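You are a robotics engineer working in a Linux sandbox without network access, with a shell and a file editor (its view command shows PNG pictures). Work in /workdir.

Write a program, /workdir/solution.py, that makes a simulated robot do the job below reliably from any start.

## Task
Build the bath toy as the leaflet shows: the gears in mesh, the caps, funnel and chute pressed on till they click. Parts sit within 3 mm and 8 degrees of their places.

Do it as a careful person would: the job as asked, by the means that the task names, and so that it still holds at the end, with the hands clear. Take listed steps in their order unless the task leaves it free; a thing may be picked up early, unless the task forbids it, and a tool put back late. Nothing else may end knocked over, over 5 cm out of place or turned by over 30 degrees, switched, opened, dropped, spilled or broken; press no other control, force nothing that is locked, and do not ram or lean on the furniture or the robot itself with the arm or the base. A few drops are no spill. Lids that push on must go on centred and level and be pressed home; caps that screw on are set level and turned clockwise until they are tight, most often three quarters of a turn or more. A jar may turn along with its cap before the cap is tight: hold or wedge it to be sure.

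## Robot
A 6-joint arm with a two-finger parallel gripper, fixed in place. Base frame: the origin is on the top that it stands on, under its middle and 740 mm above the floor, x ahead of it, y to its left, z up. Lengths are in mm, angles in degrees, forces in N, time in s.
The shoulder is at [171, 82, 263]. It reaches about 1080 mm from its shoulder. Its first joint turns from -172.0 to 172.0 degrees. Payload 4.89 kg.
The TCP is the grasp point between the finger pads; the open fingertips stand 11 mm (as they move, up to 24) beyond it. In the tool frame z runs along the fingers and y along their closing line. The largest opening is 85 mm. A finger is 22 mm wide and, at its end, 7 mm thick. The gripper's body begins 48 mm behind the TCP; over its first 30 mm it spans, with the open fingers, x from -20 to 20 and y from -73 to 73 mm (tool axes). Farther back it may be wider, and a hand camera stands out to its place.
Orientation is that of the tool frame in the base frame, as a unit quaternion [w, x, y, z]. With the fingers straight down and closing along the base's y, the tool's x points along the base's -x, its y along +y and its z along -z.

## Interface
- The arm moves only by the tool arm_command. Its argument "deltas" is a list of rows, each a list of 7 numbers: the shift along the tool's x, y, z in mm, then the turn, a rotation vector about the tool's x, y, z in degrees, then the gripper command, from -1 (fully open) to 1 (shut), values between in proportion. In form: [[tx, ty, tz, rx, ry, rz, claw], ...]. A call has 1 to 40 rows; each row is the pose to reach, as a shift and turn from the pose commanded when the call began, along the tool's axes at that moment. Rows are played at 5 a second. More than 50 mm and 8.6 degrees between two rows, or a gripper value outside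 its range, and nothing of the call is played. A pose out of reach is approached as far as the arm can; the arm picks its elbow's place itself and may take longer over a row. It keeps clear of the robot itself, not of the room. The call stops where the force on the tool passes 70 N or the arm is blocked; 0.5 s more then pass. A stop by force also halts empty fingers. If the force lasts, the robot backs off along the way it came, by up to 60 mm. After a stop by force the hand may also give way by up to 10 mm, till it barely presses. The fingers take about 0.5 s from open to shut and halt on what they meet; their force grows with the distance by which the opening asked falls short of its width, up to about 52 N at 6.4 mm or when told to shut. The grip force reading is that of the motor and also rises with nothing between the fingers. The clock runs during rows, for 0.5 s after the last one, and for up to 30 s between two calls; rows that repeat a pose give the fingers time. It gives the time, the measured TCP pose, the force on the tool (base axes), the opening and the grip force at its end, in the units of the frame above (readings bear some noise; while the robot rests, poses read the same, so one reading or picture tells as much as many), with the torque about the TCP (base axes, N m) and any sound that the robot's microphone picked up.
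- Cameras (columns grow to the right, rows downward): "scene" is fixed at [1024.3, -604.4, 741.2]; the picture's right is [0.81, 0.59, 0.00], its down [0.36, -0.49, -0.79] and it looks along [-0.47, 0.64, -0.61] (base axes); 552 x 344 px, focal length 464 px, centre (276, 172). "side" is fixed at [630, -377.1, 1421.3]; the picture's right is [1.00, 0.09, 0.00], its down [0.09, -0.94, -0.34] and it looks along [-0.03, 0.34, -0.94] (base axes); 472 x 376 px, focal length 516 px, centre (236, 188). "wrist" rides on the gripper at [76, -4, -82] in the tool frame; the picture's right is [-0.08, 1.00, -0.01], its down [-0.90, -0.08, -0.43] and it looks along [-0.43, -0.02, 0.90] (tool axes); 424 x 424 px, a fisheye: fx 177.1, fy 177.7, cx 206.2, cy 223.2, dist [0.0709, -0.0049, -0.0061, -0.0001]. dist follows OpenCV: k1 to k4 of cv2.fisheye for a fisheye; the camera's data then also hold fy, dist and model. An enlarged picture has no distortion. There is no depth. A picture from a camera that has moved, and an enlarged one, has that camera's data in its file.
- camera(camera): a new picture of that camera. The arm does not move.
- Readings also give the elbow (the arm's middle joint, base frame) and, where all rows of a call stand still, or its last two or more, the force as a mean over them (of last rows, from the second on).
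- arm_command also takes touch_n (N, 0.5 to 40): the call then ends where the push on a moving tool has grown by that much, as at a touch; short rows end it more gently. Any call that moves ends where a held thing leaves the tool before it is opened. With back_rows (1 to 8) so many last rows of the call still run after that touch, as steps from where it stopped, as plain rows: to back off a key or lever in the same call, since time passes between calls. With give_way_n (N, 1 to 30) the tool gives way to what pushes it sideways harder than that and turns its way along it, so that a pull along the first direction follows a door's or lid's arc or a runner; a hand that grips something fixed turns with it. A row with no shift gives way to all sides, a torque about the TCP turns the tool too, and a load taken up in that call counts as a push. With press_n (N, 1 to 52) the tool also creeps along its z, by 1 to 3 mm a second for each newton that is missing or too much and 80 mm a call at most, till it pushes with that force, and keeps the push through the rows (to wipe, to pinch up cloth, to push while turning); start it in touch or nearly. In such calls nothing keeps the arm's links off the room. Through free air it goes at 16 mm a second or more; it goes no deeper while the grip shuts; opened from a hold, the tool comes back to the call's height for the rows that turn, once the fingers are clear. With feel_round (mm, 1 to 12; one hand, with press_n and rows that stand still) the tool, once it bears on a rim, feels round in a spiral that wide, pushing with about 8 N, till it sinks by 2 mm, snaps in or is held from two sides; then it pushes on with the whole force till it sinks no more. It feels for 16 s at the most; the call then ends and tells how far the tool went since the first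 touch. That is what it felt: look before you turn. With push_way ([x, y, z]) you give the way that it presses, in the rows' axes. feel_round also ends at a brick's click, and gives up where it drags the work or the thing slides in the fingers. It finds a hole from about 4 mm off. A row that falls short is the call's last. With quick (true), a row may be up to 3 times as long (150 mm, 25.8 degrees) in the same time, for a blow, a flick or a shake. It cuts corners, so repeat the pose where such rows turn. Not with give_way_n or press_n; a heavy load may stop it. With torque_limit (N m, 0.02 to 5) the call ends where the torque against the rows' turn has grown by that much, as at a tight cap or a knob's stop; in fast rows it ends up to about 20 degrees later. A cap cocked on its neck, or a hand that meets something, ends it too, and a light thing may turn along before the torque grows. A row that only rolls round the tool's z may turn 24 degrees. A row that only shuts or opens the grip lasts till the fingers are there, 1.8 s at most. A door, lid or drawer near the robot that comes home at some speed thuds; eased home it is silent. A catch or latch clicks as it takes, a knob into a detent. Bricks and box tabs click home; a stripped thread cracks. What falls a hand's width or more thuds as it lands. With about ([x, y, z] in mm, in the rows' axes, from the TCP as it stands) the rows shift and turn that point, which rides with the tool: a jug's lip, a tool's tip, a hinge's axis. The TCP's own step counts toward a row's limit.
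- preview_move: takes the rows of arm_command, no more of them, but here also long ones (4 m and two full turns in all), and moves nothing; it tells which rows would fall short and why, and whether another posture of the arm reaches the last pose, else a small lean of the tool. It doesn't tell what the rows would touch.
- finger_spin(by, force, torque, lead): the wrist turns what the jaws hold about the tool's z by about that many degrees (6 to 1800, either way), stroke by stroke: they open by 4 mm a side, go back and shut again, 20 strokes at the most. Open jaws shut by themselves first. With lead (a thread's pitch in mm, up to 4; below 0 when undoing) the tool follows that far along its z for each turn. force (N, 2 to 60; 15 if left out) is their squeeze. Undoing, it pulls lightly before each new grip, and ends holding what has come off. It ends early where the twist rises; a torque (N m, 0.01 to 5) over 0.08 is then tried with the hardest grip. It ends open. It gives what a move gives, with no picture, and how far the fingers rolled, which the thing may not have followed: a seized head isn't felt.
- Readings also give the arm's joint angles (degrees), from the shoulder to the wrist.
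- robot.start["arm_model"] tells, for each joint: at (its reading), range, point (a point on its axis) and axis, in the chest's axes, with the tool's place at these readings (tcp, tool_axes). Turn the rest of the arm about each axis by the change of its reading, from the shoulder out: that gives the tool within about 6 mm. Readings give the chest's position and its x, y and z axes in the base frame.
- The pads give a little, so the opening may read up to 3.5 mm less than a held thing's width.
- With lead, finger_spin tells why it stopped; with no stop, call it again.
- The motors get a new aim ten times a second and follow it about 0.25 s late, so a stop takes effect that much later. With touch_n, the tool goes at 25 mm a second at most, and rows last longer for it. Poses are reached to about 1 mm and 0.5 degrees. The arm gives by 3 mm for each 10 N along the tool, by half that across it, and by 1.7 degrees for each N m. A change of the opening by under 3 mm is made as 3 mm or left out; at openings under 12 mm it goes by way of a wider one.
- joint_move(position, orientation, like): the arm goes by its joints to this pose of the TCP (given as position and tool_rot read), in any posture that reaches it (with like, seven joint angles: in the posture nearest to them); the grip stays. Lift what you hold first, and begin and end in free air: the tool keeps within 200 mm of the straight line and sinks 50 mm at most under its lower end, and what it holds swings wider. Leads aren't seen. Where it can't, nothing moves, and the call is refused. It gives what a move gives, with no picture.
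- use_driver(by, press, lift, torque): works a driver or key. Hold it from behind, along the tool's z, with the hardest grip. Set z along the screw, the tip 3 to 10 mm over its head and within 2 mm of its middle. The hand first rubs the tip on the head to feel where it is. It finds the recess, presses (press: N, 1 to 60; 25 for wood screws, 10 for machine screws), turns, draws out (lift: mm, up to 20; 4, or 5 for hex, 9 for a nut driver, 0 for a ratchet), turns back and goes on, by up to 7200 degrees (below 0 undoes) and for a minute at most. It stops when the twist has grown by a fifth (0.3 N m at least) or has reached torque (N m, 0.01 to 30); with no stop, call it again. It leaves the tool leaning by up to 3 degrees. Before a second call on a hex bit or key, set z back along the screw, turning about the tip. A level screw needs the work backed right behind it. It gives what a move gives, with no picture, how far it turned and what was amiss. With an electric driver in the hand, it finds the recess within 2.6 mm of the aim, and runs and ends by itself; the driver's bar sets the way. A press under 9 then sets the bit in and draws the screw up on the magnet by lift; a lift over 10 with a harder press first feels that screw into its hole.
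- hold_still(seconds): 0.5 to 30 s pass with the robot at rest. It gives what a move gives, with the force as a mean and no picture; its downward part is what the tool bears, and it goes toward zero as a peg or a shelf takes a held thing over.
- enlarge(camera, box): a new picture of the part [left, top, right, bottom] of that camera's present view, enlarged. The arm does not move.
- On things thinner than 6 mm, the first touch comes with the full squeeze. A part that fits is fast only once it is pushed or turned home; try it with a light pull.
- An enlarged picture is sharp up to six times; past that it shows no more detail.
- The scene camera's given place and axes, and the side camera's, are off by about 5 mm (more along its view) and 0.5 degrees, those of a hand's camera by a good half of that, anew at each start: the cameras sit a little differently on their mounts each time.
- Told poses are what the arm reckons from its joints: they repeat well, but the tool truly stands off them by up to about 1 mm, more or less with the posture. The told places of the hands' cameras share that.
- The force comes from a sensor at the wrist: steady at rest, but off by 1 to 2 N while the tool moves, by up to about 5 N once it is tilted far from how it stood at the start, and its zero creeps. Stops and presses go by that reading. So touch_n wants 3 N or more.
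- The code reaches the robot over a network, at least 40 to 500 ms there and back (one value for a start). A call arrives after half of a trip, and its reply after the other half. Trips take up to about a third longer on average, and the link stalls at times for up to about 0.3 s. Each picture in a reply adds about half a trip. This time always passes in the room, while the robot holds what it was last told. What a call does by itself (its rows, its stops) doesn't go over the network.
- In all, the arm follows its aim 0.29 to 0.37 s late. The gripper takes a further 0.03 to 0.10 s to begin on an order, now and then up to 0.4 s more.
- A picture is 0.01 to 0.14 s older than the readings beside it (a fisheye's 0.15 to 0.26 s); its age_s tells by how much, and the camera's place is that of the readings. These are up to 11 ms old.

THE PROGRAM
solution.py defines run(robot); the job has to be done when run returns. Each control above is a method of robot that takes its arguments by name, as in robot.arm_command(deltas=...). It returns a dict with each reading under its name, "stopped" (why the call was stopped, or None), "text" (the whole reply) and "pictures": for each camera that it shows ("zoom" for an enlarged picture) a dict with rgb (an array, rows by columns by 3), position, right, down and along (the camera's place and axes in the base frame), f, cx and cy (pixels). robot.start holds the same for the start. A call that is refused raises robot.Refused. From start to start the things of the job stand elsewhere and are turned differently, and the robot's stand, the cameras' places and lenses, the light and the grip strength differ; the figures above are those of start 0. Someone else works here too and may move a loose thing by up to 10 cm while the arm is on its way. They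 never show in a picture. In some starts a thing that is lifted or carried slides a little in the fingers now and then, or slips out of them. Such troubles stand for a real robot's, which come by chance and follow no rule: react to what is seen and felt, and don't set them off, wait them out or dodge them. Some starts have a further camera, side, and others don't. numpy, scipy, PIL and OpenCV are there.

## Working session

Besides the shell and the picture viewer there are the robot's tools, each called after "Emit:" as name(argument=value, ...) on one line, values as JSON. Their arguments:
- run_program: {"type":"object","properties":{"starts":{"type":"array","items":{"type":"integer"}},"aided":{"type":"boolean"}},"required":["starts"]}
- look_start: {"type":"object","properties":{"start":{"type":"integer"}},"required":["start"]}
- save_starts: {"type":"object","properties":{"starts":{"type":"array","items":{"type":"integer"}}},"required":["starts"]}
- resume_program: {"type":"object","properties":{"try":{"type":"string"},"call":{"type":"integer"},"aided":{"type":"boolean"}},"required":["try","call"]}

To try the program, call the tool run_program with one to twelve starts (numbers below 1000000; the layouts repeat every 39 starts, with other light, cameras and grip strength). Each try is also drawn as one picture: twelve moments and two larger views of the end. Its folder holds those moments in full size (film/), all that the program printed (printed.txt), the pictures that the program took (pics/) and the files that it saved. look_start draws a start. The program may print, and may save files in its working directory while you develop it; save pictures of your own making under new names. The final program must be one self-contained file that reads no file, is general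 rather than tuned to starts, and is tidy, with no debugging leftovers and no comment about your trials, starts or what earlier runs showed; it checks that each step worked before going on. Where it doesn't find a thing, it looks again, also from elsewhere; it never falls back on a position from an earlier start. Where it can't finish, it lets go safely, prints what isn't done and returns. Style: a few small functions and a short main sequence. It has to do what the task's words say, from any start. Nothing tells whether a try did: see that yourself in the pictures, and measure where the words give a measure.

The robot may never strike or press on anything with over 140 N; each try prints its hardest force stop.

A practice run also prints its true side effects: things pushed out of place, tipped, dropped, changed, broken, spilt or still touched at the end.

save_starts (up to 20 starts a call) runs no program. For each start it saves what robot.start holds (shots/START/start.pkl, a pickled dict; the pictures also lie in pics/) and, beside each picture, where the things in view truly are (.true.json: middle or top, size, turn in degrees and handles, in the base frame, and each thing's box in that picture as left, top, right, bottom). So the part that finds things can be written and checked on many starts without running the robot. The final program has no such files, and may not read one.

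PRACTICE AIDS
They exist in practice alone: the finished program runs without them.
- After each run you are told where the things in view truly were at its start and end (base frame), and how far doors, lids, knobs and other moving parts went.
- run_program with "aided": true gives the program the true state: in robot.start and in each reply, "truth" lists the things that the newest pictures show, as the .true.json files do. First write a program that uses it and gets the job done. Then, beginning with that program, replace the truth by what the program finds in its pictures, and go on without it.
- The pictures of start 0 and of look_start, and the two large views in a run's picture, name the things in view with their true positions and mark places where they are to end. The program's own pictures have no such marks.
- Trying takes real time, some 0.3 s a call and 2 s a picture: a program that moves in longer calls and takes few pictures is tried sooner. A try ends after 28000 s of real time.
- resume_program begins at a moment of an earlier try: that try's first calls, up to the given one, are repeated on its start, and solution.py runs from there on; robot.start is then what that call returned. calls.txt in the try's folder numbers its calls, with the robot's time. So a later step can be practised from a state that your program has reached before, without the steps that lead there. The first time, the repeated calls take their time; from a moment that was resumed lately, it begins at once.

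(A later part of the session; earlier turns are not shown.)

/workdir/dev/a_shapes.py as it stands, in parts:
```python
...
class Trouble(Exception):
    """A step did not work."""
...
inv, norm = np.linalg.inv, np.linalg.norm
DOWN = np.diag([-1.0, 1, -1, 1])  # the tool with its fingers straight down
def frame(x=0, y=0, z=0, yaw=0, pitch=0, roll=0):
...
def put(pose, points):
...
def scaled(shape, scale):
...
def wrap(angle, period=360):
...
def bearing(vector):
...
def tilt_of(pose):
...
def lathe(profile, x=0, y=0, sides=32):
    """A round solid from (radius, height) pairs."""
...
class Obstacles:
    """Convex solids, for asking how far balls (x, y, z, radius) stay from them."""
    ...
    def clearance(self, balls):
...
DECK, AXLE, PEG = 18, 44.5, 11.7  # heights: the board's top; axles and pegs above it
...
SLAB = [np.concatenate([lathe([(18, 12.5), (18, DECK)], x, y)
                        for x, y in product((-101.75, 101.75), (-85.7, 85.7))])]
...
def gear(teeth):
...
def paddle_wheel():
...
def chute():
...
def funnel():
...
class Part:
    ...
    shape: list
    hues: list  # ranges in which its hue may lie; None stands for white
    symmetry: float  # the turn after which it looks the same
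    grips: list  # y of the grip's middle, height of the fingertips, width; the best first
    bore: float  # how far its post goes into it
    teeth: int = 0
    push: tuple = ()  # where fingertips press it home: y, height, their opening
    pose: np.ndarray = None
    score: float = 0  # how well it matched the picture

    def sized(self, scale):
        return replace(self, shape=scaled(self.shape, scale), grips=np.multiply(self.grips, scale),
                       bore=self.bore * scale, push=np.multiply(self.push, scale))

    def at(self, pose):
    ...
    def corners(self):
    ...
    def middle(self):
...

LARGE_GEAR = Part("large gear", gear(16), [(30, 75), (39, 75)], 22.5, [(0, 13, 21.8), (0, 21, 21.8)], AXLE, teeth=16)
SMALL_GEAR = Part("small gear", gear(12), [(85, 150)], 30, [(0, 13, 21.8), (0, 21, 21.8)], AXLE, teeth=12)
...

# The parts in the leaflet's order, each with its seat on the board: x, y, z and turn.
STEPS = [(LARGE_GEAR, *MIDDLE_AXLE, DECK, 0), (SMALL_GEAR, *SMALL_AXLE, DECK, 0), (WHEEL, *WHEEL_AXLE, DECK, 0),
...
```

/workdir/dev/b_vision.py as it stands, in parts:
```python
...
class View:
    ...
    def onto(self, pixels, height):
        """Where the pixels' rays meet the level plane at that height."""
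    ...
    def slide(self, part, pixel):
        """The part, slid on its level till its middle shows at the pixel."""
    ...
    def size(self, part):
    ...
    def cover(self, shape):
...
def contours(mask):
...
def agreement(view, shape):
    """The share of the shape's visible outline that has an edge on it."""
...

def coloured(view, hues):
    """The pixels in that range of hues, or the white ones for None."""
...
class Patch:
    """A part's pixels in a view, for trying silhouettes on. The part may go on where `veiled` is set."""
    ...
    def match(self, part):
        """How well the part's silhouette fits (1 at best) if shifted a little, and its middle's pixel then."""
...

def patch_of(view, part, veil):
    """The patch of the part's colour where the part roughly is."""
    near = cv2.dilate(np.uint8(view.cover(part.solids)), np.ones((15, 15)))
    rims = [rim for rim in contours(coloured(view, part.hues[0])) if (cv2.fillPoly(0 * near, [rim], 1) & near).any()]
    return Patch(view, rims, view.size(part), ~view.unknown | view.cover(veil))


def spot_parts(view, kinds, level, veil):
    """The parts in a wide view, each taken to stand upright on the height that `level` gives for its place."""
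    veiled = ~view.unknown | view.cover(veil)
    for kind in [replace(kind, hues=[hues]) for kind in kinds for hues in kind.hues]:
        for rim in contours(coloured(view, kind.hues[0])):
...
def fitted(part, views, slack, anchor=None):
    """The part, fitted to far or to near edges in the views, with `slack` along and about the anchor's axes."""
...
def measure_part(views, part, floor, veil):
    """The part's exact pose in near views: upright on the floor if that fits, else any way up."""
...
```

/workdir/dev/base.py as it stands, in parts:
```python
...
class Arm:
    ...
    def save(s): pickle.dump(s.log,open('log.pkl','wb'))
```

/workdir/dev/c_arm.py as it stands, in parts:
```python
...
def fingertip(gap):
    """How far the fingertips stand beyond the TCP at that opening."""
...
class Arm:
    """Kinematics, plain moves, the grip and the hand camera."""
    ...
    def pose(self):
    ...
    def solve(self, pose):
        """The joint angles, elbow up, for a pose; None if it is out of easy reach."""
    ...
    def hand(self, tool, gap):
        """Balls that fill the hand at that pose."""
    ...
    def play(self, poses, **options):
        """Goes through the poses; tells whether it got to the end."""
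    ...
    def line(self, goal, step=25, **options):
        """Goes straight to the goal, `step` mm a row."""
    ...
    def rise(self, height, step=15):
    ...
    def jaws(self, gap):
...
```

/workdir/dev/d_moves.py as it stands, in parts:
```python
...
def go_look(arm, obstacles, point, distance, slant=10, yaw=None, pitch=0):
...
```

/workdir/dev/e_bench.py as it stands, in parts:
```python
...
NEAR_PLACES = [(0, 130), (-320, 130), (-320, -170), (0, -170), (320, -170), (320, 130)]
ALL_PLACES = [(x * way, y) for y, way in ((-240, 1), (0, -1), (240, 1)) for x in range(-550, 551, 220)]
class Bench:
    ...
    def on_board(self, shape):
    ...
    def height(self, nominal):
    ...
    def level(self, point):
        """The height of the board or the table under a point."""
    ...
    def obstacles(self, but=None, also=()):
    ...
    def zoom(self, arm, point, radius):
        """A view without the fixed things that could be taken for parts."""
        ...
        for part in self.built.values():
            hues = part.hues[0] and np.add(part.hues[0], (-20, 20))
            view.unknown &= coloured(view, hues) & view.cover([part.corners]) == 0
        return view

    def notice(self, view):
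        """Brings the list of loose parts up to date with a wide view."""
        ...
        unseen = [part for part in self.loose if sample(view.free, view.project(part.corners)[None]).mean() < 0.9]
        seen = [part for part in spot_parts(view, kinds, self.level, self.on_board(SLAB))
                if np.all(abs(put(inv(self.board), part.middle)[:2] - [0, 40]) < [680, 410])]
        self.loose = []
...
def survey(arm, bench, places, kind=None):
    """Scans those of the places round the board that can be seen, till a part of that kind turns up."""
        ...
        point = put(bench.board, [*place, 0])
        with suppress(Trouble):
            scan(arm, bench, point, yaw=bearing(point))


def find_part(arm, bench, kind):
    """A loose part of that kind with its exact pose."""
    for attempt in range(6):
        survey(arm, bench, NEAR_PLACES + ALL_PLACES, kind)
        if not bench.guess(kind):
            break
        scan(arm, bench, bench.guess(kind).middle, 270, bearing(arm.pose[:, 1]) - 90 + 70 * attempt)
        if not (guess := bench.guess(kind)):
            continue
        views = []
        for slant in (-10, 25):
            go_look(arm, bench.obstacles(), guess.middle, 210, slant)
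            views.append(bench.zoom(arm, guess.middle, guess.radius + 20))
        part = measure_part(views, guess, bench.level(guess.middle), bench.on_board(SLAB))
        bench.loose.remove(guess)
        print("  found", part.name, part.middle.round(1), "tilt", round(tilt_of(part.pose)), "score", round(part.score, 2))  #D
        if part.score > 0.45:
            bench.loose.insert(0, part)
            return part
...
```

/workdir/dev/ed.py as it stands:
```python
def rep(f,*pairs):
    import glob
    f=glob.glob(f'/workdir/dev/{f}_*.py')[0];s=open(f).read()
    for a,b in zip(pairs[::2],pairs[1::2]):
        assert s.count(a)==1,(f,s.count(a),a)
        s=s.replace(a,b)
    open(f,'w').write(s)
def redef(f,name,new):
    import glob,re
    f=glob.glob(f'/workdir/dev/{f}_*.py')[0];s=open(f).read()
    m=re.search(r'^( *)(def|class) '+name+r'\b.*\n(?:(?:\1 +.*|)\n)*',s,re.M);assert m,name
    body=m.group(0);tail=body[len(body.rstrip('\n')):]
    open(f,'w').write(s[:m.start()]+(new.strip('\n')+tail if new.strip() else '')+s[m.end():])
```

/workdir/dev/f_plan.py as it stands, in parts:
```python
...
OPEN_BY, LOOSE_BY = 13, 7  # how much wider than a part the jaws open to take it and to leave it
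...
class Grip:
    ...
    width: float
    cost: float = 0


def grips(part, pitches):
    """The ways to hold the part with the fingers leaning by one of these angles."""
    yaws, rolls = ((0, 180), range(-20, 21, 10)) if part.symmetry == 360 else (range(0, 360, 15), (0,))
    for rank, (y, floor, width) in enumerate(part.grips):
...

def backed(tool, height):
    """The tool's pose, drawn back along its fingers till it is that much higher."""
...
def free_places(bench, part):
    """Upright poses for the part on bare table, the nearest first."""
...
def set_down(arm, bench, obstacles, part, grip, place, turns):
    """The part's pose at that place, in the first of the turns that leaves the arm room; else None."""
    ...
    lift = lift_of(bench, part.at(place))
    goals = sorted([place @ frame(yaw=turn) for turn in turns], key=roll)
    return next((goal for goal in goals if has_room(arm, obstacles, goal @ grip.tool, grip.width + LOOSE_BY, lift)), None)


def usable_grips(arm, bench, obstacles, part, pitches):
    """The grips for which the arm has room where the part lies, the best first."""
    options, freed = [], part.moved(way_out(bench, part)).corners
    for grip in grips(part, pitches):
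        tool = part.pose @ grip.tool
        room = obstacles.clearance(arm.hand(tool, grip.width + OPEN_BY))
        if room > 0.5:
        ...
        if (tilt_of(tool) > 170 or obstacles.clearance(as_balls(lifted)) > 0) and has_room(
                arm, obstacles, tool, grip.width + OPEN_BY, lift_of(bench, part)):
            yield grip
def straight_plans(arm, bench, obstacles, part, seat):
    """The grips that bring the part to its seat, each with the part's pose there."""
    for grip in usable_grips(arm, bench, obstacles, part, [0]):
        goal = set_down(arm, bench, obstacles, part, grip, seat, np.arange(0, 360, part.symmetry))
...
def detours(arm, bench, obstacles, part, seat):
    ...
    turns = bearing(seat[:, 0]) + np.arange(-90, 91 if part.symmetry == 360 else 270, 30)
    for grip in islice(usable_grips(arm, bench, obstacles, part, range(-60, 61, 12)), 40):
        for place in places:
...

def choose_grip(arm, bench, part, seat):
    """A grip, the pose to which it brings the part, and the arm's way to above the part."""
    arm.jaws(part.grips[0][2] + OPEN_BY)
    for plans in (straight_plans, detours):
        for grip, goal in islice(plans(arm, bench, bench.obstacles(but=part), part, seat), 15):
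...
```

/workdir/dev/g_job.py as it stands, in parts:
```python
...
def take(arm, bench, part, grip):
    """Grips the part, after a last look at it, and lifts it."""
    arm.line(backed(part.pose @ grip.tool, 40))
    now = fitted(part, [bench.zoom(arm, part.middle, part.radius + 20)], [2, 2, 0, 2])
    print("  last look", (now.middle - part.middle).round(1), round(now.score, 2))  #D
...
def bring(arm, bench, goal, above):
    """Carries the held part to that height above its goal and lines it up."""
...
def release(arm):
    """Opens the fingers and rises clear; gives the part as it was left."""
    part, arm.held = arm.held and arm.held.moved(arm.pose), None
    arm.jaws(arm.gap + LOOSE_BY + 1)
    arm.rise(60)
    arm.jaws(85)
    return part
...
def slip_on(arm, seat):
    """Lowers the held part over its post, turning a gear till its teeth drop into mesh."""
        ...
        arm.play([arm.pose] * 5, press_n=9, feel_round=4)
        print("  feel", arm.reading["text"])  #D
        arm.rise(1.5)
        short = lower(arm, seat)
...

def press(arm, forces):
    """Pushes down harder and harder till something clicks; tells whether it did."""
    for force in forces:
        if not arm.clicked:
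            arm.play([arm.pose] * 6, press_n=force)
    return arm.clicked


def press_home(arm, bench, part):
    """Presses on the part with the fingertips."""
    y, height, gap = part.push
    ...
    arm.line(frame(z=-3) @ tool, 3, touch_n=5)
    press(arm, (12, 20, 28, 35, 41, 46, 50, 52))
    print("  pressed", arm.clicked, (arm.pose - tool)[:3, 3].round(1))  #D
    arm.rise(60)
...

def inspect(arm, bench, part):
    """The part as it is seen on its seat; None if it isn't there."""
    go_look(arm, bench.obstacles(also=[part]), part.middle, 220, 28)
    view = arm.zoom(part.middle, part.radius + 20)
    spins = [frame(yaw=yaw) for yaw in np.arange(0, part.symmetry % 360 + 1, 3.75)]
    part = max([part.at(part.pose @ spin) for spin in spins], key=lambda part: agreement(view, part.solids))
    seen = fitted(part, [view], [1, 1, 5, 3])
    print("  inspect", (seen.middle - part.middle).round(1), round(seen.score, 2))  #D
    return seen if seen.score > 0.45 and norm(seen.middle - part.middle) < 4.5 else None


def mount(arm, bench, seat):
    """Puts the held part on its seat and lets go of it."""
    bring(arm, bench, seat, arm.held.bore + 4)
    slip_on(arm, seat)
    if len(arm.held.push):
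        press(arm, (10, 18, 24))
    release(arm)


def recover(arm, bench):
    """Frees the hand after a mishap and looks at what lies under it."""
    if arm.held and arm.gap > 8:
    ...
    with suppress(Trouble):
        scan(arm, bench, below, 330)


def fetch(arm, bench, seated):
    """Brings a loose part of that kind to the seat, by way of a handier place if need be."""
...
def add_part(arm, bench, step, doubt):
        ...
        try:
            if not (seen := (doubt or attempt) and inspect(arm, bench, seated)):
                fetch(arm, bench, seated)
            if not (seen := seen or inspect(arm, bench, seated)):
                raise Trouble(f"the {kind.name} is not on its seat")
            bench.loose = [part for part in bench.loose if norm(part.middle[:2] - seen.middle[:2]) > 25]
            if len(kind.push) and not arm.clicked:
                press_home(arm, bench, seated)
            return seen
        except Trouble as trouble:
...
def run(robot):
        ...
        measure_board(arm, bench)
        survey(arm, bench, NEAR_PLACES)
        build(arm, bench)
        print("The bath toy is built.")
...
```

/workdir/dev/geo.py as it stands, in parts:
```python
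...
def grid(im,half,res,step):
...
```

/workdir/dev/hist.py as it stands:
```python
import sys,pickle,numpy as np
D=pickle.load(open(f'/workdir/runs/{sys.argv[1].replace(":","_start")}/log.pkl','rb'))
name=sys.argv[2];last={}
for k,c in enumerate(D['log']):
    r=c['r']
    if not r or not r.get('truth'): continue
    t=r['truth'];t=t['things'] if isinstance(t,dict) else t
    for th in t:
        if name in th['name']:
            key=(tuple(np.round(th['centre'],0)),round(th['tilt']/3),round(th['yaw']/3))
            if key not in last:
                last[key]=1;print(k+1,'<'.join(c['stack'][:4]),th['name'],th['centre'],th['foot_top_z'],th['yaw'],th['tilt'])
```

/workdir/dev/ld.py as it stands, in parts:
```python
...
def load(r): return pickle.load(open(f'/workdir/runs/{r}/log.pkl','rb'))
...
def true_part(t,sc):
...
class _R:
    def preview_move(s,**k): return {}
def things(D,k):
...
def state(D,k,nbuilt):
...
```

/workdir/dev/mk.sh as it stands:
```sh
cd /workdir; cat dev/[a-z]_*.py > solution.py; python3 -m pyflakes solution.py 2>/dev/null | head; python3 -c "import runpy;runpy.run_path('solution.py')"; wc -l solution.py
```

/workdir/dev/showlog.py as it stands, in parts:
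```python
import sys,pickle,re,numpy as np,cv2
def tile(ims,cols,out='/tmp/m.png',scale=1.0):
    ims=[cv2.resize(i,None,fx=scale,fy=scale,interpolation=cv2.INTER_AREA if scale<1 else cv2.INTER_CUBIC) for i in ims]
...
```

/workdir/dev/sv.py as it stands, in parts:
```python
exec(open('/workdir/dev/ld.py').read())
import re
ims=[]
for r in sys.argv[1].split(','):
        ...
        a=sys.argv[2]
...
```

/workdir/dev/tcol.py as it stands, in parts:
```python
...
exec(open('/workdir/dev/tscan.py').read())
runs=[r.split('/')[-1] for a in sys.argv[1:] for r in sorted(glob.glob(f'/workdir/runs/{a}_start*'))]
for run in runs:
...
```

```bash
cd /workdir && cat > /tmp/p2.py <<'E'
exec(open('/workdir/dev/ed.py').read())
s=open('/workdir/dev/a_shapes.py').read()
i=s.index('LARGE_GEAR = Part');j=s.index("# The parts in the leaflet's order")
s=s[:i]+'''HUB_GRIPS, HUB_HOLD = [(0, 13, 21.8), (0, 21, 21.8)], (-10.9, 26, 10.9, 26)
LARGE_GEAR = Part("large gear", gear(16), 22.5, AXLE, teeth=True,
                  colours=[(30, 68, 0.5), (39, 68, 0.5), (30, 68, 0.38)],
                  grips=HUB_GRIPS, holds=[HUB_HOLD, (-34.8, 4, 34.8, 4)])
SMALL_GEAR = Part("small gear", gear(12), 30, AXLE, teeth=True,
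                  colours=[(95, 153, 0.42), (95, 150, 0.22)],
                  grips=HUB_GRIPS, holds=[HUB_HOLD, (-26.8, 4, 26.8, 4)])
WHEEL = Part("paddle wheel", paddle_wheel(), 45, AXLE, teeth=True,
             colours=[(-17, 19, 0.5), (-25, 9, 0.5), (-25, 16, 0.25)],
             grips=[(0, 24.5, 21.8)], holds=[(-22.8, 4, 22.8, 4), (-37.8, 11, 37.8, 11)])
CAP = Part("cap", [lathe([(12.1, 0), (12.1, 12.4), (10.7, 13.9), (7, 15.3), (1, 16)])], 7.5, 9.5,
           colours=[WHITE], grips=[(0, 3.5, 24)], holds=[(-12, 6.5, 12, 6.5)], push=(0, 16, 0))
CHUTE = Part("chute", chute(), 360, PEG, colours=[(240, 288, 0.25), (240, 300, 0.12)],
             grips=[(16.6, 7, 17), (16.6, 21, 17)], holds=[(8.1, 6, 30, 6), (17, 0, 17, 28)], push=(-6, 12, 53))
FUNNEL = Part("funnel", funnel(), 360, PEG,
              colours=[(6, 50, 0.5), (10, 40, 0.5), (10, 31, 0.5), (10, 40, 0.32), (10, 31, 0.18)],
              grips=[(5.8, 9, 44), (5.8, 18, 44), (5.8, 21, 44)], holds=[(-16.2, 8, 27.8, 8), (8, 0, 8, 30)],
              push=(0, 30, 0))

'''+s[j:]
open('/workdir/dev/a_shapes.py','w').write(s)
rep('a','''    hues: list  # ranges in which its hue may lie; None stands for white
    symmetry: float  # the turn after which it looks the same
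    grips: list  # y of the grip's middle, height of the fingertips, width; the best first
    bore: float  # how far its post goes into it
    teeth: int = 0
''','''    symmetry: float  # the turn after which it looks the same
    bore: float  # how far its post goes into it
    colours: list  # lowest and highest hue and least saturation, for several lights; the usual first
    grips: list  # from above: y of the grip's middle, height of the fingertips, width; the best first
    holds: list  # from any side: y and z of two opposite points
    teeth: bool = False
''','''        return replace(self, shape=scaled(self.shape, scale), grips=np.multiply(self.grips, scale),
                       bore=self.bore * scale, push=np.multiply(self.push, scale))
''','''        lengths = {name: np.multiply(getattr(self, name), scale) for name in ("bore", "grips", "holds", "push")}
        return replace(self, shape=scaled(self.shape, scale), **lengths)
''','HUB_GRIPS, HUB_HOLD =','WHITE = None\nHUB_GRIPS, HUB_HOLD =')
redef('b','coloured','''
def coloured(view, colour):
    """The pixels of that colour."""
    if colour is WHITE:
        table = np.median(np.append(view.saturation[view.free & (abs(view.saturation - 0.21) < 0.15)], 0.2))
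        mask = (view.saturation < 0.58 * table) & (view.value > 0.22)
    else:
        low, high, saturation = colour
        mask = ((view.hue - low) % 360 < high - low) & (view.saturation > saturation) & (view.value > 0.07)
    return cv2.morphologyEx(np.uint8(mask & view.unknown), cv2.MORPH_CLOSE, np.ones((3, 3)))


def off_colour(view, rim, colour):
    """A penalty that grows as the hue within the rim departs from the middle of that colour."""
    if colour is WHITE:
        return 0
    hues = view.hue[cv2.fillPoly(np.zeros_like(view.hue), [rim], 1) > 0]
    return np.clip(0.03 * (abs(np.median(wrap(hues - np.mean(colour[:2])))) - 11), 0, 0.25)
''')
redef('b','patch_of','''
def patch_of(view, part, veil):
    """The patch that best covers the part's rough place, in any of its colours."""
    def touching(colour):
        return [rim for rim in contours(coloured(view, colour)) if (cv2.fillPoly(0 * near, [rim], 1) & near).any()]

    rough = np.uint8(view.cover(part.solids))
    near = cv2.dilate(rough, np.ones((15, 15)))
    rims = min(map(touching, part.colours), key=lambda rims: np.sum(cv2.fillPoly(0 * rough, rims, 1) != rough))
    return Patch(view, rims, view.size(part), ~view.unknown | view.cover(veil))
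''')
redef('b','spot_parts','''
def spot_parts(view, kind, level, veil):
    """Such parts in a wide view, each taken to stand upright on the height that `level` gives for its place."""
    veiled = ~view.unknown | view.cover(veil)
    for rim in [rim for colour in kind.colours for rim in contours(coloured(view, colour))]:
        centre, radius = cv2.minEnclosingCircle(rim)
        floor = level(view.onto([centre], DECK)[0])
        trials = [view.slide(kind.at(frame(z=floor, yaw=yaw)), centre) for yaw in np.arange(0, kind.symmetry, 7.5)]
        if 0.55 < radius / view.size(trials[0]) < 1.5:
            patch = Patch(view, [rim], view.size(trials[0]), veiled)
            score, pixel, part = max([(*patch.match(trial), trial) for trial in trials], key=lambda fit: fit[0])
            yield replace(view.slide(part, pixel), score=score - off_colour(view, rim, kind.colours[0]))
''')
rep('e','''            hues = part.hues[0] and np.add(part.hues[0], (-20, 20))
            view.unknown &= coloured(view, hues) & view.cover([part.corners]) == 0
''','''            colour = part.colours[0] and np.add(part.colours[0], (-25, 25, -0.2))
            view.unknown &= coloured(view, colour) & view.cover([part.corners]) == 0
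''','''        seen = [part for part in spot_parts(view, kinds, self.level, self.on_board(SLAB))
''','''        seen = [part for kind in kinds for part in spot_parts(view, kind, self.level, self.on_board(SLAB))
''')
redef('e','guess','''
    def guess(self, kind, misses=()):
        """The likeliest loose part of that kind, but none where near looks have missed it three times."""
        return next((part for part in self.loose if part.name == kind.name
                     and sum(norm(part.middle - miss) < 30 for miss in misses) < 3), None)
''')
redef('e','scan','''
def scan(arm, bench, point, distance=400, turn=0):
    """Notes the loose parts round a point, if it can be seen."""
    with suppress(Trouble):
        go_look(arm, bench.obstacles(), point, distance, yaw=bearing(point) + turn)
        bench.notice(bench.zoom(arm, point, 0.53 * distance))
''')
redef('e','survey','''
def examine(arm, bench, guess):
    """The exact pose of a part that was spotted, from two near views; None if it is not there."""
    views = []
    for slant in (-10, 25):
        go_look(arm, bench.obstacles(), guess.middle, 210, slant)
        views.append(bench.zoom(arm, guess.middle, guess.radius + 20))
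    part = measure_part(views, guess, bench.level(guess.middle), bench.on_board(SLAB))
    print("  found", part.name, part.middle.round(1), "tilt", round(tilt_of(part.pose)), "score", round(part.score, 2))  #D
    arm.robot.extra.setdefault("drawn", []).append((len(arm.robot.log), part.solids))  #D
    return part if part.score > 0.45 and part.corners[:, 2].min() > bench.height(-5) else None
''')
redef('e','find_part','''
def find_part(arm, bench, kind):
    """A loose part of that kind with its exact pose: where it was last seen, else anywhere on the table."""
    places, misses = iter(NEAR_PLACES + ALL_PLACES), []
    while len(misses) < 20:
        if guess := bench.guess(kind, misses):
            scan(arm, bench, guess.middle, 270, (0, 70, -70)[len(misses) % 3])
            with suppress(Trouble):
                if (near := bench.guess(kind, misses)) and (part := examine(arm, bench, near)):
                    bench.loose[bench.loose.index(near)] = part
                    return part
            misses.append((near or guess).middle)
        elif place := next(places, None):
            scan(arm, bench, put(bench.board, [*place, 0]))
        else:
            break
    raise Trouble(f"no {kind.name} is to be found")
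''')
rep('f','''def backed(''','''def side_grips(arm, part):
    """The ways to hold a part from any side that is up; those nearest to its top cost the least."""
    body = Obstacles(part.shape)
    yaws = (0,) if part.symmetry == 360 else bearing(part.pose[2]) + np.arange(0, 180, 22.5)
    for (y1, z1, y2, z2), yaw, pitch, flip, shift in product(part.holds, yaws, range(-175, 180, 10), (0, 180), (0, -6, 6)):
        width, roll = np.hypot(y2 - y1, z2 - z1), bearing((y2 - y1, z2 - z1))
        between = frame(yaw=yaw) @ frame(0, (y1 + y2) / 2, (z1 + z2) / 2, roll=roll)
        tool = between @ frame(pitch=pitch) @ DOWN @ frame(shift, 0, 7 - fingertip(width), flip)
        lean = 180 - tilt_of(part.pose @ tool)
        if lean < 62 and body.clearance(arm.hand(tool, width + LOOSE_BY)) > 1:
            yield Grip(tool, width, (180 - tilt_of(tool)) / 3 + max(lean - 45, 0) / 2 + abs(shift) / 2)


def backed(''','''def usable_grips(arm, bench, obstacles, part, pitches):
    """The grips for''','''def usable_grips(arm, bench, obstacles, part, candidates):
    """Those grips for''','''    for grip in grips(part, pitches):
''','''    for grip in candidates:
''','part, [0]):','part, grips(part, [0])):','part, range(-60, 61, 12)), 40)','part, grips(part, range(-60, 61, 12))), 40)',
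'arm.hand(tool, grip.width + OPEN_BY))','arm.hand(tool, grip.opening))','tool, grip.width + OPEN_BY, lift_of','tool, grip.opening, lift_of',
'''    cost: float = 0
''','''    cost: float = 0

    @property
    def opening(self):
        return min(self.width + OPEN_BY, 85)
''',
'''    goals = sorted([place @ frame(yaw=turn) for turn in turns], key=roll)
''','''    goals = sorted([frame(*place[:3, 3], turn) @ frame(*-place[:3, 3]) @ place for turn in turns], key=roll)
''','''def choose_grip(''','''def rightings(arm, bench, obstacles, part, seat):
    """The grips that turn a fallen part as far toward upright as the hand can lean, each with its pose then."""
    places = free_places(bench, part)
    for grip in islice(usable_grips(arm, bench, obstacles, part, side_grips(arm, part)), 40):
        for lean, place in product((58, 50, 40), places):
            askew = frame(pitch=min(tilt_of(grip.tool) - 180 + lean, 0)) @ frame(yaw=-bearing(-grip.tool[:, 2]))
            resting = place @ frame(z=-part.at(askew).corners[:, 2].min()) @ askew
            goal = set_down(arm, bench, obstacles, part, grip, resting, range(0, 360, 30))
            if goal is not None:
                yield grip, goal
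                break


def choose_grip(''','(straight_plans, detours):','(straight_plans, detours, rightings):')
rep('g','''    arm.line(backed(part.pose @ grip.tool, 40))
''','''    if abs(arm.gap - grip.opening) > 2:
        arm.jaws(grip.opening)
    arm.line(backed(part.pose @ grip.tool, 40))
''','''    arm.jaws(arm.gap + LOOSE_BY + 1)
    arm.rise(60)
''','''    arm.jaws(arm.gap + LOOSE_BY + 1)
    arm.line(backed(arm.pose, 60), 12)
''','''        survey(arm, bench, NEAR_PLACES)
''','''        for place in NEAR_PLACES:
            scan(arm, bench, put(bench.board, [*place, 0]))
''','''    with suppress(Trouble):
        scan(arm, bench, below, 330)
''','''    scan(arm, bench, below, 330)
    scan(arm, bench, bench.board[:3, 3], turn=40)
''','looks at what lies under it.','looks at what lies under it and on the board.',
'''    press(arm, (12, 20, 28, 35, 41, 46, 50, 52))
''','''    press(arm, (14, 24, 30, 35, 41, 46, 50, 52))
''')
redef('g','press','''
def press(arm, forces):
    """Pushes down harder and harder till something has clicked, and once more; tells whether it did."""
    for force in forces:
        arm.play([arm.pose] * 6, press_n=force)
        if arm.clicked:
            arm.play([arm.pose] * 6, press_n=max(force, 20))
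            return True
    return False
''')
redef('g','inspect','''
def inspect(arm, bench, part):
    """The part as it is seen on its seat; None if two looks don't show it there."""
    spins = [part.at(part.pose @ frame(yaw=yaw)) for yaw in np.arange(0, part.symmetry % 360 + 1, 3.75)]
    for turn in (0, np.copysign(80, arm.reading["joint angles"][6])):
        go_look(arm, bench.obstacles(also=[part]), part.middle, 220, 28, bearing(arm.pose[:, 1]) - 90 + turn)
        view = arm.zoom(part.middle, part.radius + 20)
        seen = fitted(max(spins, key=lambda spin: agreement(view, spin.solids)), [view], [1, 1, 5, 3])
        print("  inspect", (seen.middle - part.middle).round(1), round(seen.score, 2))  #D
        if seen.score > 0.45 and norm(seen.middle - part.middle) < 4.5:
            return seen
    return None
''')
redef('g','mount','''
def mount(arm, bench, seat):
    """Puts the held part on its seat and lets go of it; tells whether it was pressed home."""
    bring(arm, bench, seat, arm.held.bore + 4)
    slip_on(arm, seat)
    home = len(arm.held.push) and press(arm, (10, 18, 24))
    release(arm)
    return home
''')
rep('g','''            if not (seen := (doubt or attempt) and inspect(arm, bench, seated)):
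                fetch(arm, bench, seated)
''','''            seen = (doubt or attempt) and inspect(arm, bench, seated)
            home = not seen and fetch(arm, bench, seated)
''','''            if len(kind.push) and not arm.clicked:
                press_home(arm, bench, seated)
''','''            if kind.push and not home:
                press_home(arm, bench, seated)
                if not (arm.clicked or doubt):
                    raise Trouble(f"the {kind.name} did not click")
''','''        print("  feel", arm.reading["text"])  #D
''','''        print("  feel", arm.reading.get("the tool went since the first touch"))  #D
''')
E
python3 /tmp/p2.py && sh dev/mk.sh && time OMP_NUM_THREADS=1 python3 dev/tscan.py 018 019
```

```text
1341 solution.py
018_start0 n=31 miss [] 0 false [(58, 'cap', 0.41, -99, -363), (66, 'funnel', 0.48, 334, 359), (190, 'funnel', 0.46, 390, 196)] 3
018_start20 n=29 miss [] 0 false [(110, 'cap', 0.46, 95, -168), (110, 'cap', 0.41, 96, -119)] 2
018_start3 n=25 miss [] 0 false [] 0
018_start30 n=20 miss [] 0 false [] 0
018_start34 n=25 miss [(130, 'cap')] 1 false [] 0
018_start35 n=22 miss [] 0 false [] 0
019_start1 n=34 miss [] 0 false [] 0
019_start10 n=22 miss [] 0 false [(67, 'funnel', 0.6, 484, 20), (194, 'funnel', 0.55, 490, 18)] 2
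019_start11 n=46 miss [(169, 'cap')] 1 false [(216, 'cap', 0.64, 276, -264), (263, 'cap', 0.43, -48, -121)] 2
019_start12 n=42 miss [(273, 'cap')] 1 false [(50, 'cap', 0.62, -249, -113), (360, 'cap', 0.49, -46, -107)] 2
019_start13 n=24 miss [] 0 false [] 0
019_start14 n=24 miss [] 0 false [] 0
019_start2 n=62 miss [] 0 false [(57, 'cap', 0.65, 52, -312), (241, 'cap', 0.62, 53, -314), (254, 'cap', 0.45, -665, -368), (309, 'cap', 0.52, -425, -252), (334, 'cap', 0.78, 21, 30)] 5
019_start4 n=22 miss [] 0 false [] 0
019_start5 n=21 miss [] 0 false [(61, 'cap', 0.77, 29, -366)] 1
019_start6 n=22 miss [] 0 false [(57, 'cap', 0.55, 22, -365), (141, 'cap', 0.64, -98, -363)] 2
019_start7 n=25 miss [] 0 false [(57, 'cap', 0.43, -250, -364)] 1
019_start9 n=22 miss [] 0 false [(57, 'cap', 0.63, 23, -362)] 1
real	0m28.402s
user	0m55.447s
sys	0m0.558s
```

```bash
cd /workdir && cat > dev/tip.txt <<'E'


def tip(arm, bench, part, A):
    obstacles = bench.obstacles(but=part)
    cands = [g for g in side_grips(arm, part) if 180 - tilt_of(A @ g.tool) < 60]
    for g in cands: g.cost = max(180 - tilt_of(A @ g.tool), 180 - tilt_of(part.pose @ g.tool))
    for grip in usable_grips(arm, bench, obstacles, part, cands):
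        for place in free_places(bench, part):
            goal = set_down(arm, bench, obstacles, part, grip, place @ frame(z=-part.at(A).corners[:, 2].min()) @ A, range(0, 360, 30))
            if goal is not None: break
        else: continue
        tool = part.pose @ grip.tool
        way = route(arm, bench.obstacles(), backed(tool, lift_of(bench, part)), [backed(tool, z) for z in (30, -2)])
        if way:
            follow(arm, way); take(arm, bench, part, grip); put_down(arm, bench, goal); bench.loose[0].score = 2
            return bench.loose[0]
    raise Trouble("no tip plan")


_build = build
def build(arm, bench):
    P, R = lambda a: frame(pitch=a), lambda a: frame(roll=a)
    plans = PLANS
    plan = plans[int(arm.robot.start["position"][0] * 10) % len(plans)]
    for kind, turns in plan:
        try:
            part = find_part(arm, bench, kind.sized(bench.scale))
            for k, A in enumerate(turns):
                print("TIP", kind.name, turn_of(A).round())
                if k:
                    seen = examine(arm, bench, part)
                    seen = seen if seen and seen.pose[:3, 2] @ part.pose[:3, 2] > 0 else part
                    part = bench.loose[0] = seen
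                part = tip(arm, bench, part, A)
        except Trouble as t:
            print("Trying TIP failed", t); recover(arm, bench)
    print("TIPPED", len(arm.robot.log))
    _build(arm, bench)
E
cat > dev/mkt.sh <<'E'
cd /workdir; sed "s/PLANS/$1/" dev/tip.txt > /tmp/tip.py; cat dev/[a-g]_*.py /tmp/tip.py dev/z_wrap.py > solution.py
E
sh dev/mkt.sh '[[(CAP,[P(90),P(180)]),(LARGE_GEAR,[P(105)]),(WHEEL,[P(112)]),(CHUTE,[R(-100)]),(FUNNEL,[P(115)])],[(CAP,[P(90)]),(SMALL_GEAR,[P(100)]),(CHUTE,[P(115)]),(FUNNEL,[R(-90)])]]'; python3 -c "
import pickle
for s in range(14,26): print(s,int(pickle.load(open(f'shots/{s}/start.pkl','rb'))['position'][0]*10)%2,end='; ')"
```

```text
14 1; 15 1; 16 1; 17 0; 18 0; 19 0; 20 1; 21 1; 22 0; 23 0; 24 0; 25 0; 
```

Emit:
run_program(starts=[16,22], aided=true)

```text
start 16: the program ran to its end; ended at 744 s after 575 calls; force stops 0; side effects: none; picture: runs/020_start16/film.png
truly, at the start (base frame, mm): paddle wheel middle [851.0, 349.0, 14.0], turned -146.0 degrees; large gear middle [839.0, 178.0, 14.0], turned -114.0 degrees; small gear middle [348.0, 82.0, 14.0], turned 132.0 degrees; hub cap middle [740.0, 204.0, 5.0], turned 97.0 degrees; hub cap middle [353.0, -61.0, 5.0], turned 111.0 degrees; hub cap middle [298.0, -158.0, 5.0], turned 118.0 degrees; toy funnel middle [408.0, 30.0, 12.0], turned -81.0 degrees; water chute middle [458.0, 278.0, 11.0], turned -140.0 degrees
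truly, at the end (base frame, mm): paddle wheel middle [579.0, 160.0, 31.0], turned -148.0 degrees; large gear middle [530.0, 148.0, 31.0], turned -100.0 degrees; small gear middle [520.0, 95.0, 31.0], turned 118.0 degrees; hub cap middle [520.0, 95.0, 56.0], turned 91.0 degrees; hub cap middle [579.0, 160.0, 56.0], turned 138.0 degrees; hub cap middle [530.0, 148.0, 56.0], turned 151.0 degrees; toy funnel middle [630.0, 115.0, 29.0], turned -149.0 degrees; water chute middle [547.0, 216.0, 28.0], turned -148.0 degrees; leaflet middle [687.0, -145.0, 128.0], turned -147.0 degrees
Trying TIP failed no tip plan
Trying TIP failed no tip plan
Trying TIP failed no tip plan
Trying TIP failed no tip plan
Trying again: the chute has moved
The bath toy is built. cpu 19

start 22: the program ran to its end; ended at 983 s after 967 calls; force stops 0; side effects: none; picture: runs/020_start22/film.png
truly, at the start (base frame, mm): paddle wheel middle [823.0, -366.0, 8.0], turned -14.0 degrees; large gear middle [281.0, -286.0, 8.0], turned 170.0 degrees; small gear middle [788.0, -268.0, 8.0], turned -79.0 degrees; hub cap middle [608.0, -253.0, 0.0], turned -65.0 degrees; hub cap middle [115.0, -279.0, 0.0], turned -9.0 degrees; hub cap middle [98.0, -315.0, 0.0], turned -46.0 degrees; toy funnel middle [660.0, -148.0, 6.0], turned 9.0 degrees; water chute middle [517.0, -119.0, 5.0], turned -119.0 degrees; leaflet middle [386.0, -542.0, 121.0], turned -177.0 degrees
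truly, at the end (base frame, mm): paddle wheel middle [523.0, -258.0, 26.0], turned -1.0 degrees; large gear middle [474.0, -243.0, 26.0], turned -41.0 degrees; small gear middle [437.0, -284.0, 26.0], turned -90.0 degrees; hub cap middle [473.0, -243.0, 51.0], turned -72.0 degrees; hub cap middle [437.0, -285.0, 51.0], turned 19.0 degrees; hub cap middle [98.0, -315.0, 0.0], turned -46.0 degrees; toy funnel middle [660.0, -148.0, 6.0], turned 9.0 degrees; water chute middle [517.0, -119.0, 5.0], turned -119.0 degrees; leaflet middle [386.0, -542.0, 121.0], turned -177.0 degrees
ipped where it lies
Trying again: the cap can't be gripped where it lies
Trying again: the cap can't be gripped where it lies
Trying again: the cap can't be gripped where it lies
Trying again: the cap can't be gripped where it lies
Trying again: the cap can't be gripped where it lies
Trying again: the cap can't be gripped where it lies
Trying again: the cap can't be gripped where it lies
Not done: cap, chute, funnel (the cap could not be fitted). cpu 82
```

```bash
cd /workdir && sh dev/tr.sh 020 22 150 | sed -n '1,/TIPPED/p' | grep -v -e upright -e leaflet -e board; sh dev/tr.sh 020 22 200 | tail -8; python3 dev/hist.py 020:16 chute | head -4;  cat > /tmp/v6.py <<'E'
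exec(open('/workdir/dev/ld.py').read())
D=load('020_start22')
arm,b=state(D,70,0)
T=[true_part(t,b.scale) for t in things(D,1) if t['name']!='leaflet'];b.loose=T
for p,A in ((T[3],frame(pitch=90)),(T[1],frame(pitch=105))):
    O=b.obstacles(but=p);G=list(side_grips(arm,p));C=[g for g in G if 180 - tilt_of(A @ g.tool) < 60]
    U=list(usable_grips(arm,b,O,p,C));print(p.name,len(G),len(C),len(U))
g=frame(0,0,6.5)@DOWN@frame(0,0,7-fingertip(24))
print(Obstacles(CAP.shape).clearance(arm.hand(g,31)))
E
python3 /tmp/v6.py
```

```text
white [1.0343052 1.0410187 0.926393 ]
    PREVIEW would fall short: row 14, 15, 16, 17, 18 (row 14: the arm would meet the robot's body; short by 4.0 mm and 0.0 degrees; no clear posture r
    PREVIEW would fall short: row 14, 15, 16, 17, 18 (row 14: the arm would meet the robot's body; short by 5.0 mm and 0.0 degrees; no clear posture r
    PREVIEW would fall short: row 15, 16, 17, 18, 19 (row 15: the arm would meet the robot's body; short by 4.0 mm and 1.0 degrees; no clear posture r
  found cap [ 115.4 -279.9    0.8] tilt 0 score 0.97
TIP cap [ 0. 90.  0.]
Trying TIP failed no tip plan
  found large gear [ 281.5 -286.4   10.4] tilt 0 score 0.79
TIP large gear [  0. 105.   0.]
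  last look [-0.6 -1.4  0. ] 0.66
  lower -1.1 [-0.3 -0.5]
  found paddle wheel [ 823.  -366.2   11. ] tilt 0 score 1.0
TIP paddle wheel [  0. 112.   0.]
Trying TIP failed no tip plan
  found chute [ 516.5 -115.6    7.4] tilt 0 score 0.9
TIP chute [-100.   -0.   -0.]
Trying TIP failed no tip plan
  found funnel [ 659.8 -148.2    8.5] tilt 0 score 0.88
TIP funnel [  0. 115.   0.]
Trying TIP failed no tip plan
TIPPED 196
    PREVIEW would fall short: row 20, 21 (row 20: the arm would meet the robot's body; short by 8.0 mm and 0.0 degrees; no clear posture reaches the last pose from here; it does with the tool turned b
    PREVIEW would fall short: row 21, 22 (row 21: the arm would meet the robot's body; short by 8.0 mm and 0.0 degrees; no clear posture reaches the last pose from here; it does with the tool turned b
    PREVIEW would fall short: row 23, 24 (row 23: the arm would meet the robot's body; short by 8.0 mm and 0.0 degrees; no clear posture reaches the last pose from here; it does with the tool turned b
    PREVIEW would fall short: row 23, 24 (row 23: the arm would meet the robot's body; short by 8.0 mm and 0.0 degrees; no clear posture reaches the last pose from here; it does with the tool turned b
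    PREVIEW would fall short: row 25, 26 (row 25: the arm would meet the robot's body; short by 8.0 mm and 0.0 degrees; no clear posture reaches the last pose from here; it does with the tool turned b
    PREVIEW would fall short: row 27, 28 (row 27: the arm would meet the robot's body; short by 8.0 mm and 0.0 degrees; no clear posture reaches the last pose from here; it does with the tool turned b
Trying again: the cap can't be gripped where it lies
Not done: cap, chute, funnel (the cap could not be fitted).
1 play<line<rise<find_board water chute [458.0, 278.0, 11.0] [-2.0, 24.0] -140.0 0
458 play<line<take<fetch water chute [416.0, 257.0, 11.0] [-2.0, 24.0] -143.0 0
459 zoom<zoom<take<fetch water chute [391.0, 244.0, 11.0] [-2.0, 24.0] -145.0 0
502 play<line<take<fetch water chute [391.0, 244.0, 12.0] [-1.0, 25.0] -145.0 0
cap 576 78 0
large gear 1152 48 11
3.6120986938476562
```

```bash
cd /workdir && cat dev/keep.py; cat > dev/keep2.py <<'E'
exec(open('/workdir/dev/ld.py').read())
import re
rows=[]
for run in [r.split('/')[-1] for a in sys.argv[1:] for r in sorted(glob.glob(f'/workdir/runs/{a}_start*'))]:
    try: D=load(run)
    except Exception: continue
    r=_R();r.start=D['start'];arm=Arm(r)
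    for c in D['log']:
        if not c['r']: continue
        if c['name']!='preview_move':
            if 'joint angles' in c['r']: arm.reading=c['r'];rows.append((0,*c['r']['joint angles']))
            continue
        t=c['r'].get('would fall short','')
        if 'meet the robot' not in t: continue
        bad=[int(x) for x in re.findall(r'\d+',t.split('(')[0])]
        d=c['kw']['deltas']
        for k in (bad[0]-2,bad[0]-1):
            if k<0: continue
            P=frame(*d[k][:3]);P[:3,:3]=Rotation.from_rotvec(d[k][3:6],degrees=True).as_matrix()
            a=arm.solve(arm.pose@P)
            if a is not None: rows.append((float(re.search(r'short by ([\d.]+)',t)[1])+.01 if k==bad[0]-1 else 0,*a))
R=np.array(rows);np.save('/tmp/keep.npy',R)
import matplotlib;matplotlib.use('Agg');import matplotlib.pyplot as plt
f,ax=plt.subplots(1,2,figsize=(12,5))
for a,(i,j) in zip(ax,((1,2),(1,4))):
    a.scatter(R[R[:,0]==0,i],R[R[:,0]==0,j],s=3,c='g');a.scatter(R[R[:,0]>0,i],R[R[:,0]>0,j],s=8,c='r');a.grid()
plt.tight_layout();plt.savefig('/tmp/m.png',dpi=90)
E
python3 dev/keep2.py 013 018 019 020 2>&1 | tail -3; grep PREVIEW runs/020_start22/trace.txt | tail -1 | cut -c100-
```

```text
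exec(open('/workdir/dev/ld.py').read())
import re
class R: pass
O=Obstacles(ROBOT_STAND);rows=[]
for r in sys.argv[1:]:
    D=load(r);rb=R();rb.start=D['start'];arm=Arm(rb)
    for c in D['log']:
        if c['r'] and 'position' in c['r']: arm.reading=c['r']
        if c['name']=='preview_move' and c['r']:
            t=c['r'].get('would fall short','');d=c['kw']['deltas']
            if t and "robot's body" not in t: continue
            first=int(re.match(r'row (\d+)',t)[1]) if t else len(d)+1
            for k,row in enumerate(d[:first],1):
                T=frame(*row[:3]);T[:3,:3]=Rotation.from_rotvec(row[3:6],degrees=True).as_matrix();T=arm.pose@T
                if norm(T[:2,3])>430 and k<first: continue
                a=arm.solve(T)
                if a is None: continue
                B=arm.balls(a,arm.gap);H=arm.hand(T,arm.gap);g=O.gaps(H);P,A,_=arm.chain(a)
                up=np.linspace(P[1],P[3]+131*A[3],20);du=(norm(H[:,None,:3]-up,axis=2).min(1)-H[:,3]).min()
                rows.append((k==first,*g.min(0),*O.gaps(B[:len(B)-len(H)]).min(0)[[0,2,3]],du,a[3],a[5],arm.gap,O.gaps(arm.hand(T,85)).min(0)[0],*hand_balls(arm.gap,arm.camera[:3,3])[g[:,0].argmin()]))
rows=np.array(rows);np.set_printoptions(precision=0,threshold=99999)
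print('bad plate foot col pole | arm: plate col pole | upper elbow j5 gap plate85 ball')
bad=rows[rows[:,0]==1];ok=rows[rows[:,0]==0];print(len(ok),len(bad))
print('min ok',ok[:,1:9].min(0),ok[:,9].max(),ok[:,10].min(),ok[:,10].max())
print(np.unique((bad/3).round()*3,axis=0)[::max(1,len(bad)//60)][:40].astype(int))
print(ok[np.argsort(ok[:,1])[:5]].astype(int))
    import matplotlib;matplotlib.use('Agg');import matplotlib.pyplot as plt
    ^^^^^^^^^^^^^^^^^
ModuleNotFoundError: No module named 'matplotlib'
 mm and 0.0 degrees; no clear posture reaches the last pose from here; it does with the tool turned by [-10.0, 11
```

```bash
cd /workdir && python3 - <<'E'
import numpy as np
np.set_printoptions(suppress=True,precision=1,linewidth=200)
R=np.load('/tmp/keep.npy');ok=R[R[:,0]==0];bad=R[R[:,0]>0]
print(ok[np.argsort(ok[:,1])[:200:20]])
b=np.unique((bad[:,:6]/3).round()*3,axis=0);print(b[np.argsort(b[:,1])][::max(1,len(b)//22)])
E
python3 dev/keep.py 020_start22 | head -24; python3 dev/sv.py 020:22 'examine' 4 0.5 4; python3 -c "
import pickle;d=pickle.load(open('shots/22/start.pkl','rb'));print(d['arm_model'])"
```

```text
[[   0.  -134.9  -52.8    0.   148.6   95.9   89.8   21.4]
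 [   0.  -134.1  -52.3    0.   148.6   96.2   90.1   22. ]
 [   0.  -133.6  -53.7    0.   140.4   86.6   90.   -67.5]
 [   0.  -115.8  -61.8    0.   134.4   72.6   90.   -56.6]
 [   0.  -110.5  -10.2    0.   153.4  143.2   89.9  -45.7]
 [   0.  -109.8  -36.6    0.   139.1  102.5   90.   -42.7]
 [   0.  -109.4  -36.5    0.   139.   102.5   90.4  -42.5]
 [   0.  -108.1   -1.4    0.   151.   149.6   90.   167. ]
 [   0.  -108.1   -1.4    0.   151.   149.6   90.  -133. ]
 [   0.  -108.1   -1.4    0.   151.   149.6   90.  -102.9]]
[[   9. -129.  -51.    0.  156.  105.]
 [  18. -120.  -66.    0.  135.   69.]
 [  12. -111.    0.    0.  129.  129.]
 [   9. -108.   15.    0.  153.  168.]
 [  42. -108.   24.    0.  153.  177.]
 [   6. -108.  -60.    0.  138.   78.]
 [   3.  -99.  -63.    0.  135.   72.]
 [   6.  -96.  -60.    0.  138.   78.]
 [  15.  -93.  -60.    0.  138.   78.]
 [  36.  -93.  -60.    0.  141.   81.]
 [   6.  -81.  -63.    0.  138.   78.]
 [  12.  -78.  -60.    0.  141.   81.]
 [  21.  -78.  -63.    0.  138.   78.]
 [  21.  -69.  -63.    0.  156.   93.]
 [  15.  -57.  -60.    0.  141.   78.]
 [  12.   -3.  -51.    0.  153.  102.]
 [  27.    0.  -54.    0.  153.   99.]
 [   3.    6.  -51.    0.  153.  102.]
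 [  72.   18.   21.    0.  153.  135.]
 [  75.   18.   21.    0.  153.  135.]
 [  87.   18.   27.    0.  153.  138.]
 [  75.   21.   30.    0.  144.  120.]
 [  72.   21.   30.    0.  144.  120.]
 [  90.   21.   33.    0.  144.  123.]]
bad plate foot col pole | arm: plate col pole | upper elbow j5 gap plate85 ball
4707 255
min ok [  3. 100.  49.  91.  81.  34.   9. 101.] 151.49456608224776 66.24719457059663 143.3253403307259
[[  0  18 117 141  99 132  51   9 240 153  90  36  18  87   3 -96  24]
 [  0  18 120 147  96 132  51   9 240 153  90  36  18  87   3 -96  24]
 [  0  18 156 165 135 132  51   9 219 153  90  36  18  87   3 -96  24]
 [  0  24 135 165  90 132  51   9 240 153  90  36  24  87   3 -96  24]
 [  0  30 147 171  96 132  51   9 240 153  90  36  21   9  57 -69   9]
 [  0  30 150 165 123 132  51   9 240 153  90  36  21  -9  57 -69   9]
 [  0  30 150 165 141 132  51   9 240 153  90  36  21   9 -57 -69   9]
 [  0  30 153 165 114 132  51   9 240 153  90  36  21   9  57 -69   9]
 [  0  30 153 165 141 132  51   9 237 153  90  36  24   9 -57 -69   9]
 [  0  30 153 165 144 132  51   9 240 153  90  36  21  -9  57 -69   9]
 [  0  30 153 168 102 132  51   9 240 153  90  36  21   9  57 -69   9]
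 [  0  30 153 168 135 132  51   9 240 153  90  36  21  -9  57 -69   9]
 [  0  30 153 168 141 132  51   9 234 153  90  36  24  87   3 -96  24]
 [  0  30 156 171 135 132  51   9 240 153  90  36  21  -9 -57 -69   9]
 [  0  33 153 168 141 132  51   9 240 153  90  36  24  -9  57 -69   9]
 [  0  33 162 174 135 132  51   9 240 153  90  36  27  -9 -57 -69   9]
 [  0  36 153 168 138 132  51   9 240 153  90  36  30  -9  57 -69   9]
 [  0  39 156 171 135 132  51   9 240 153  90  36  33  -9  57 -69   9]
 [  0  39 162 177 135 132  51   9 240 153  90  36  39 -39   0 -75  27]
 [  0 219 252  48 138 300 135 126  81 135  90  84 219  -6  45   6   3]]
[[  0   2 100 114 136  94  72  37 231 150  96  36   2  86   1 -96  25]
{'at': [-45.8, 4.52, 0.0, 102.77, 107.33, 89.81, -45.66], 'range': [[-170.0, 170.0], [-95.0, 112.0], [0.0, 0.0], [2.0, 164.0], [-66.0, 273.0], [-170.0, 170.0], [-175.0, 175.0]], 'point': [[60.0, 0.0, 0.0], [158.9, 96.2, 0.0], [158.9, 96.2, 0.0], [88.4, -19.2, 423.7], [349.3, -287.5, 307.2], [440.4, -198.9, 307.2], [510.4, -270.4, 207.2]], 'axis': [[0.0, 0.0, 1.0], [0.7169, 0.6972, 0.0], [0.0, 0.0, 0.0], [0.7169, 0.6972, 0.0], [-0.7169, -0.6972, 0.0], [-0.6972, 0.7169, -0.0006], [0.0028, 0.0019, -1.0]], 'slides': [False, False, False, False, False, False, False], 'tcp': [510.8, -270.2, 65.2], 'tool_axes': [[-1.0, 0.0024, -0.0028], [0.0024, 1.0, 0.0019], [0.0028, 0.0019, -1.0]]}
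```

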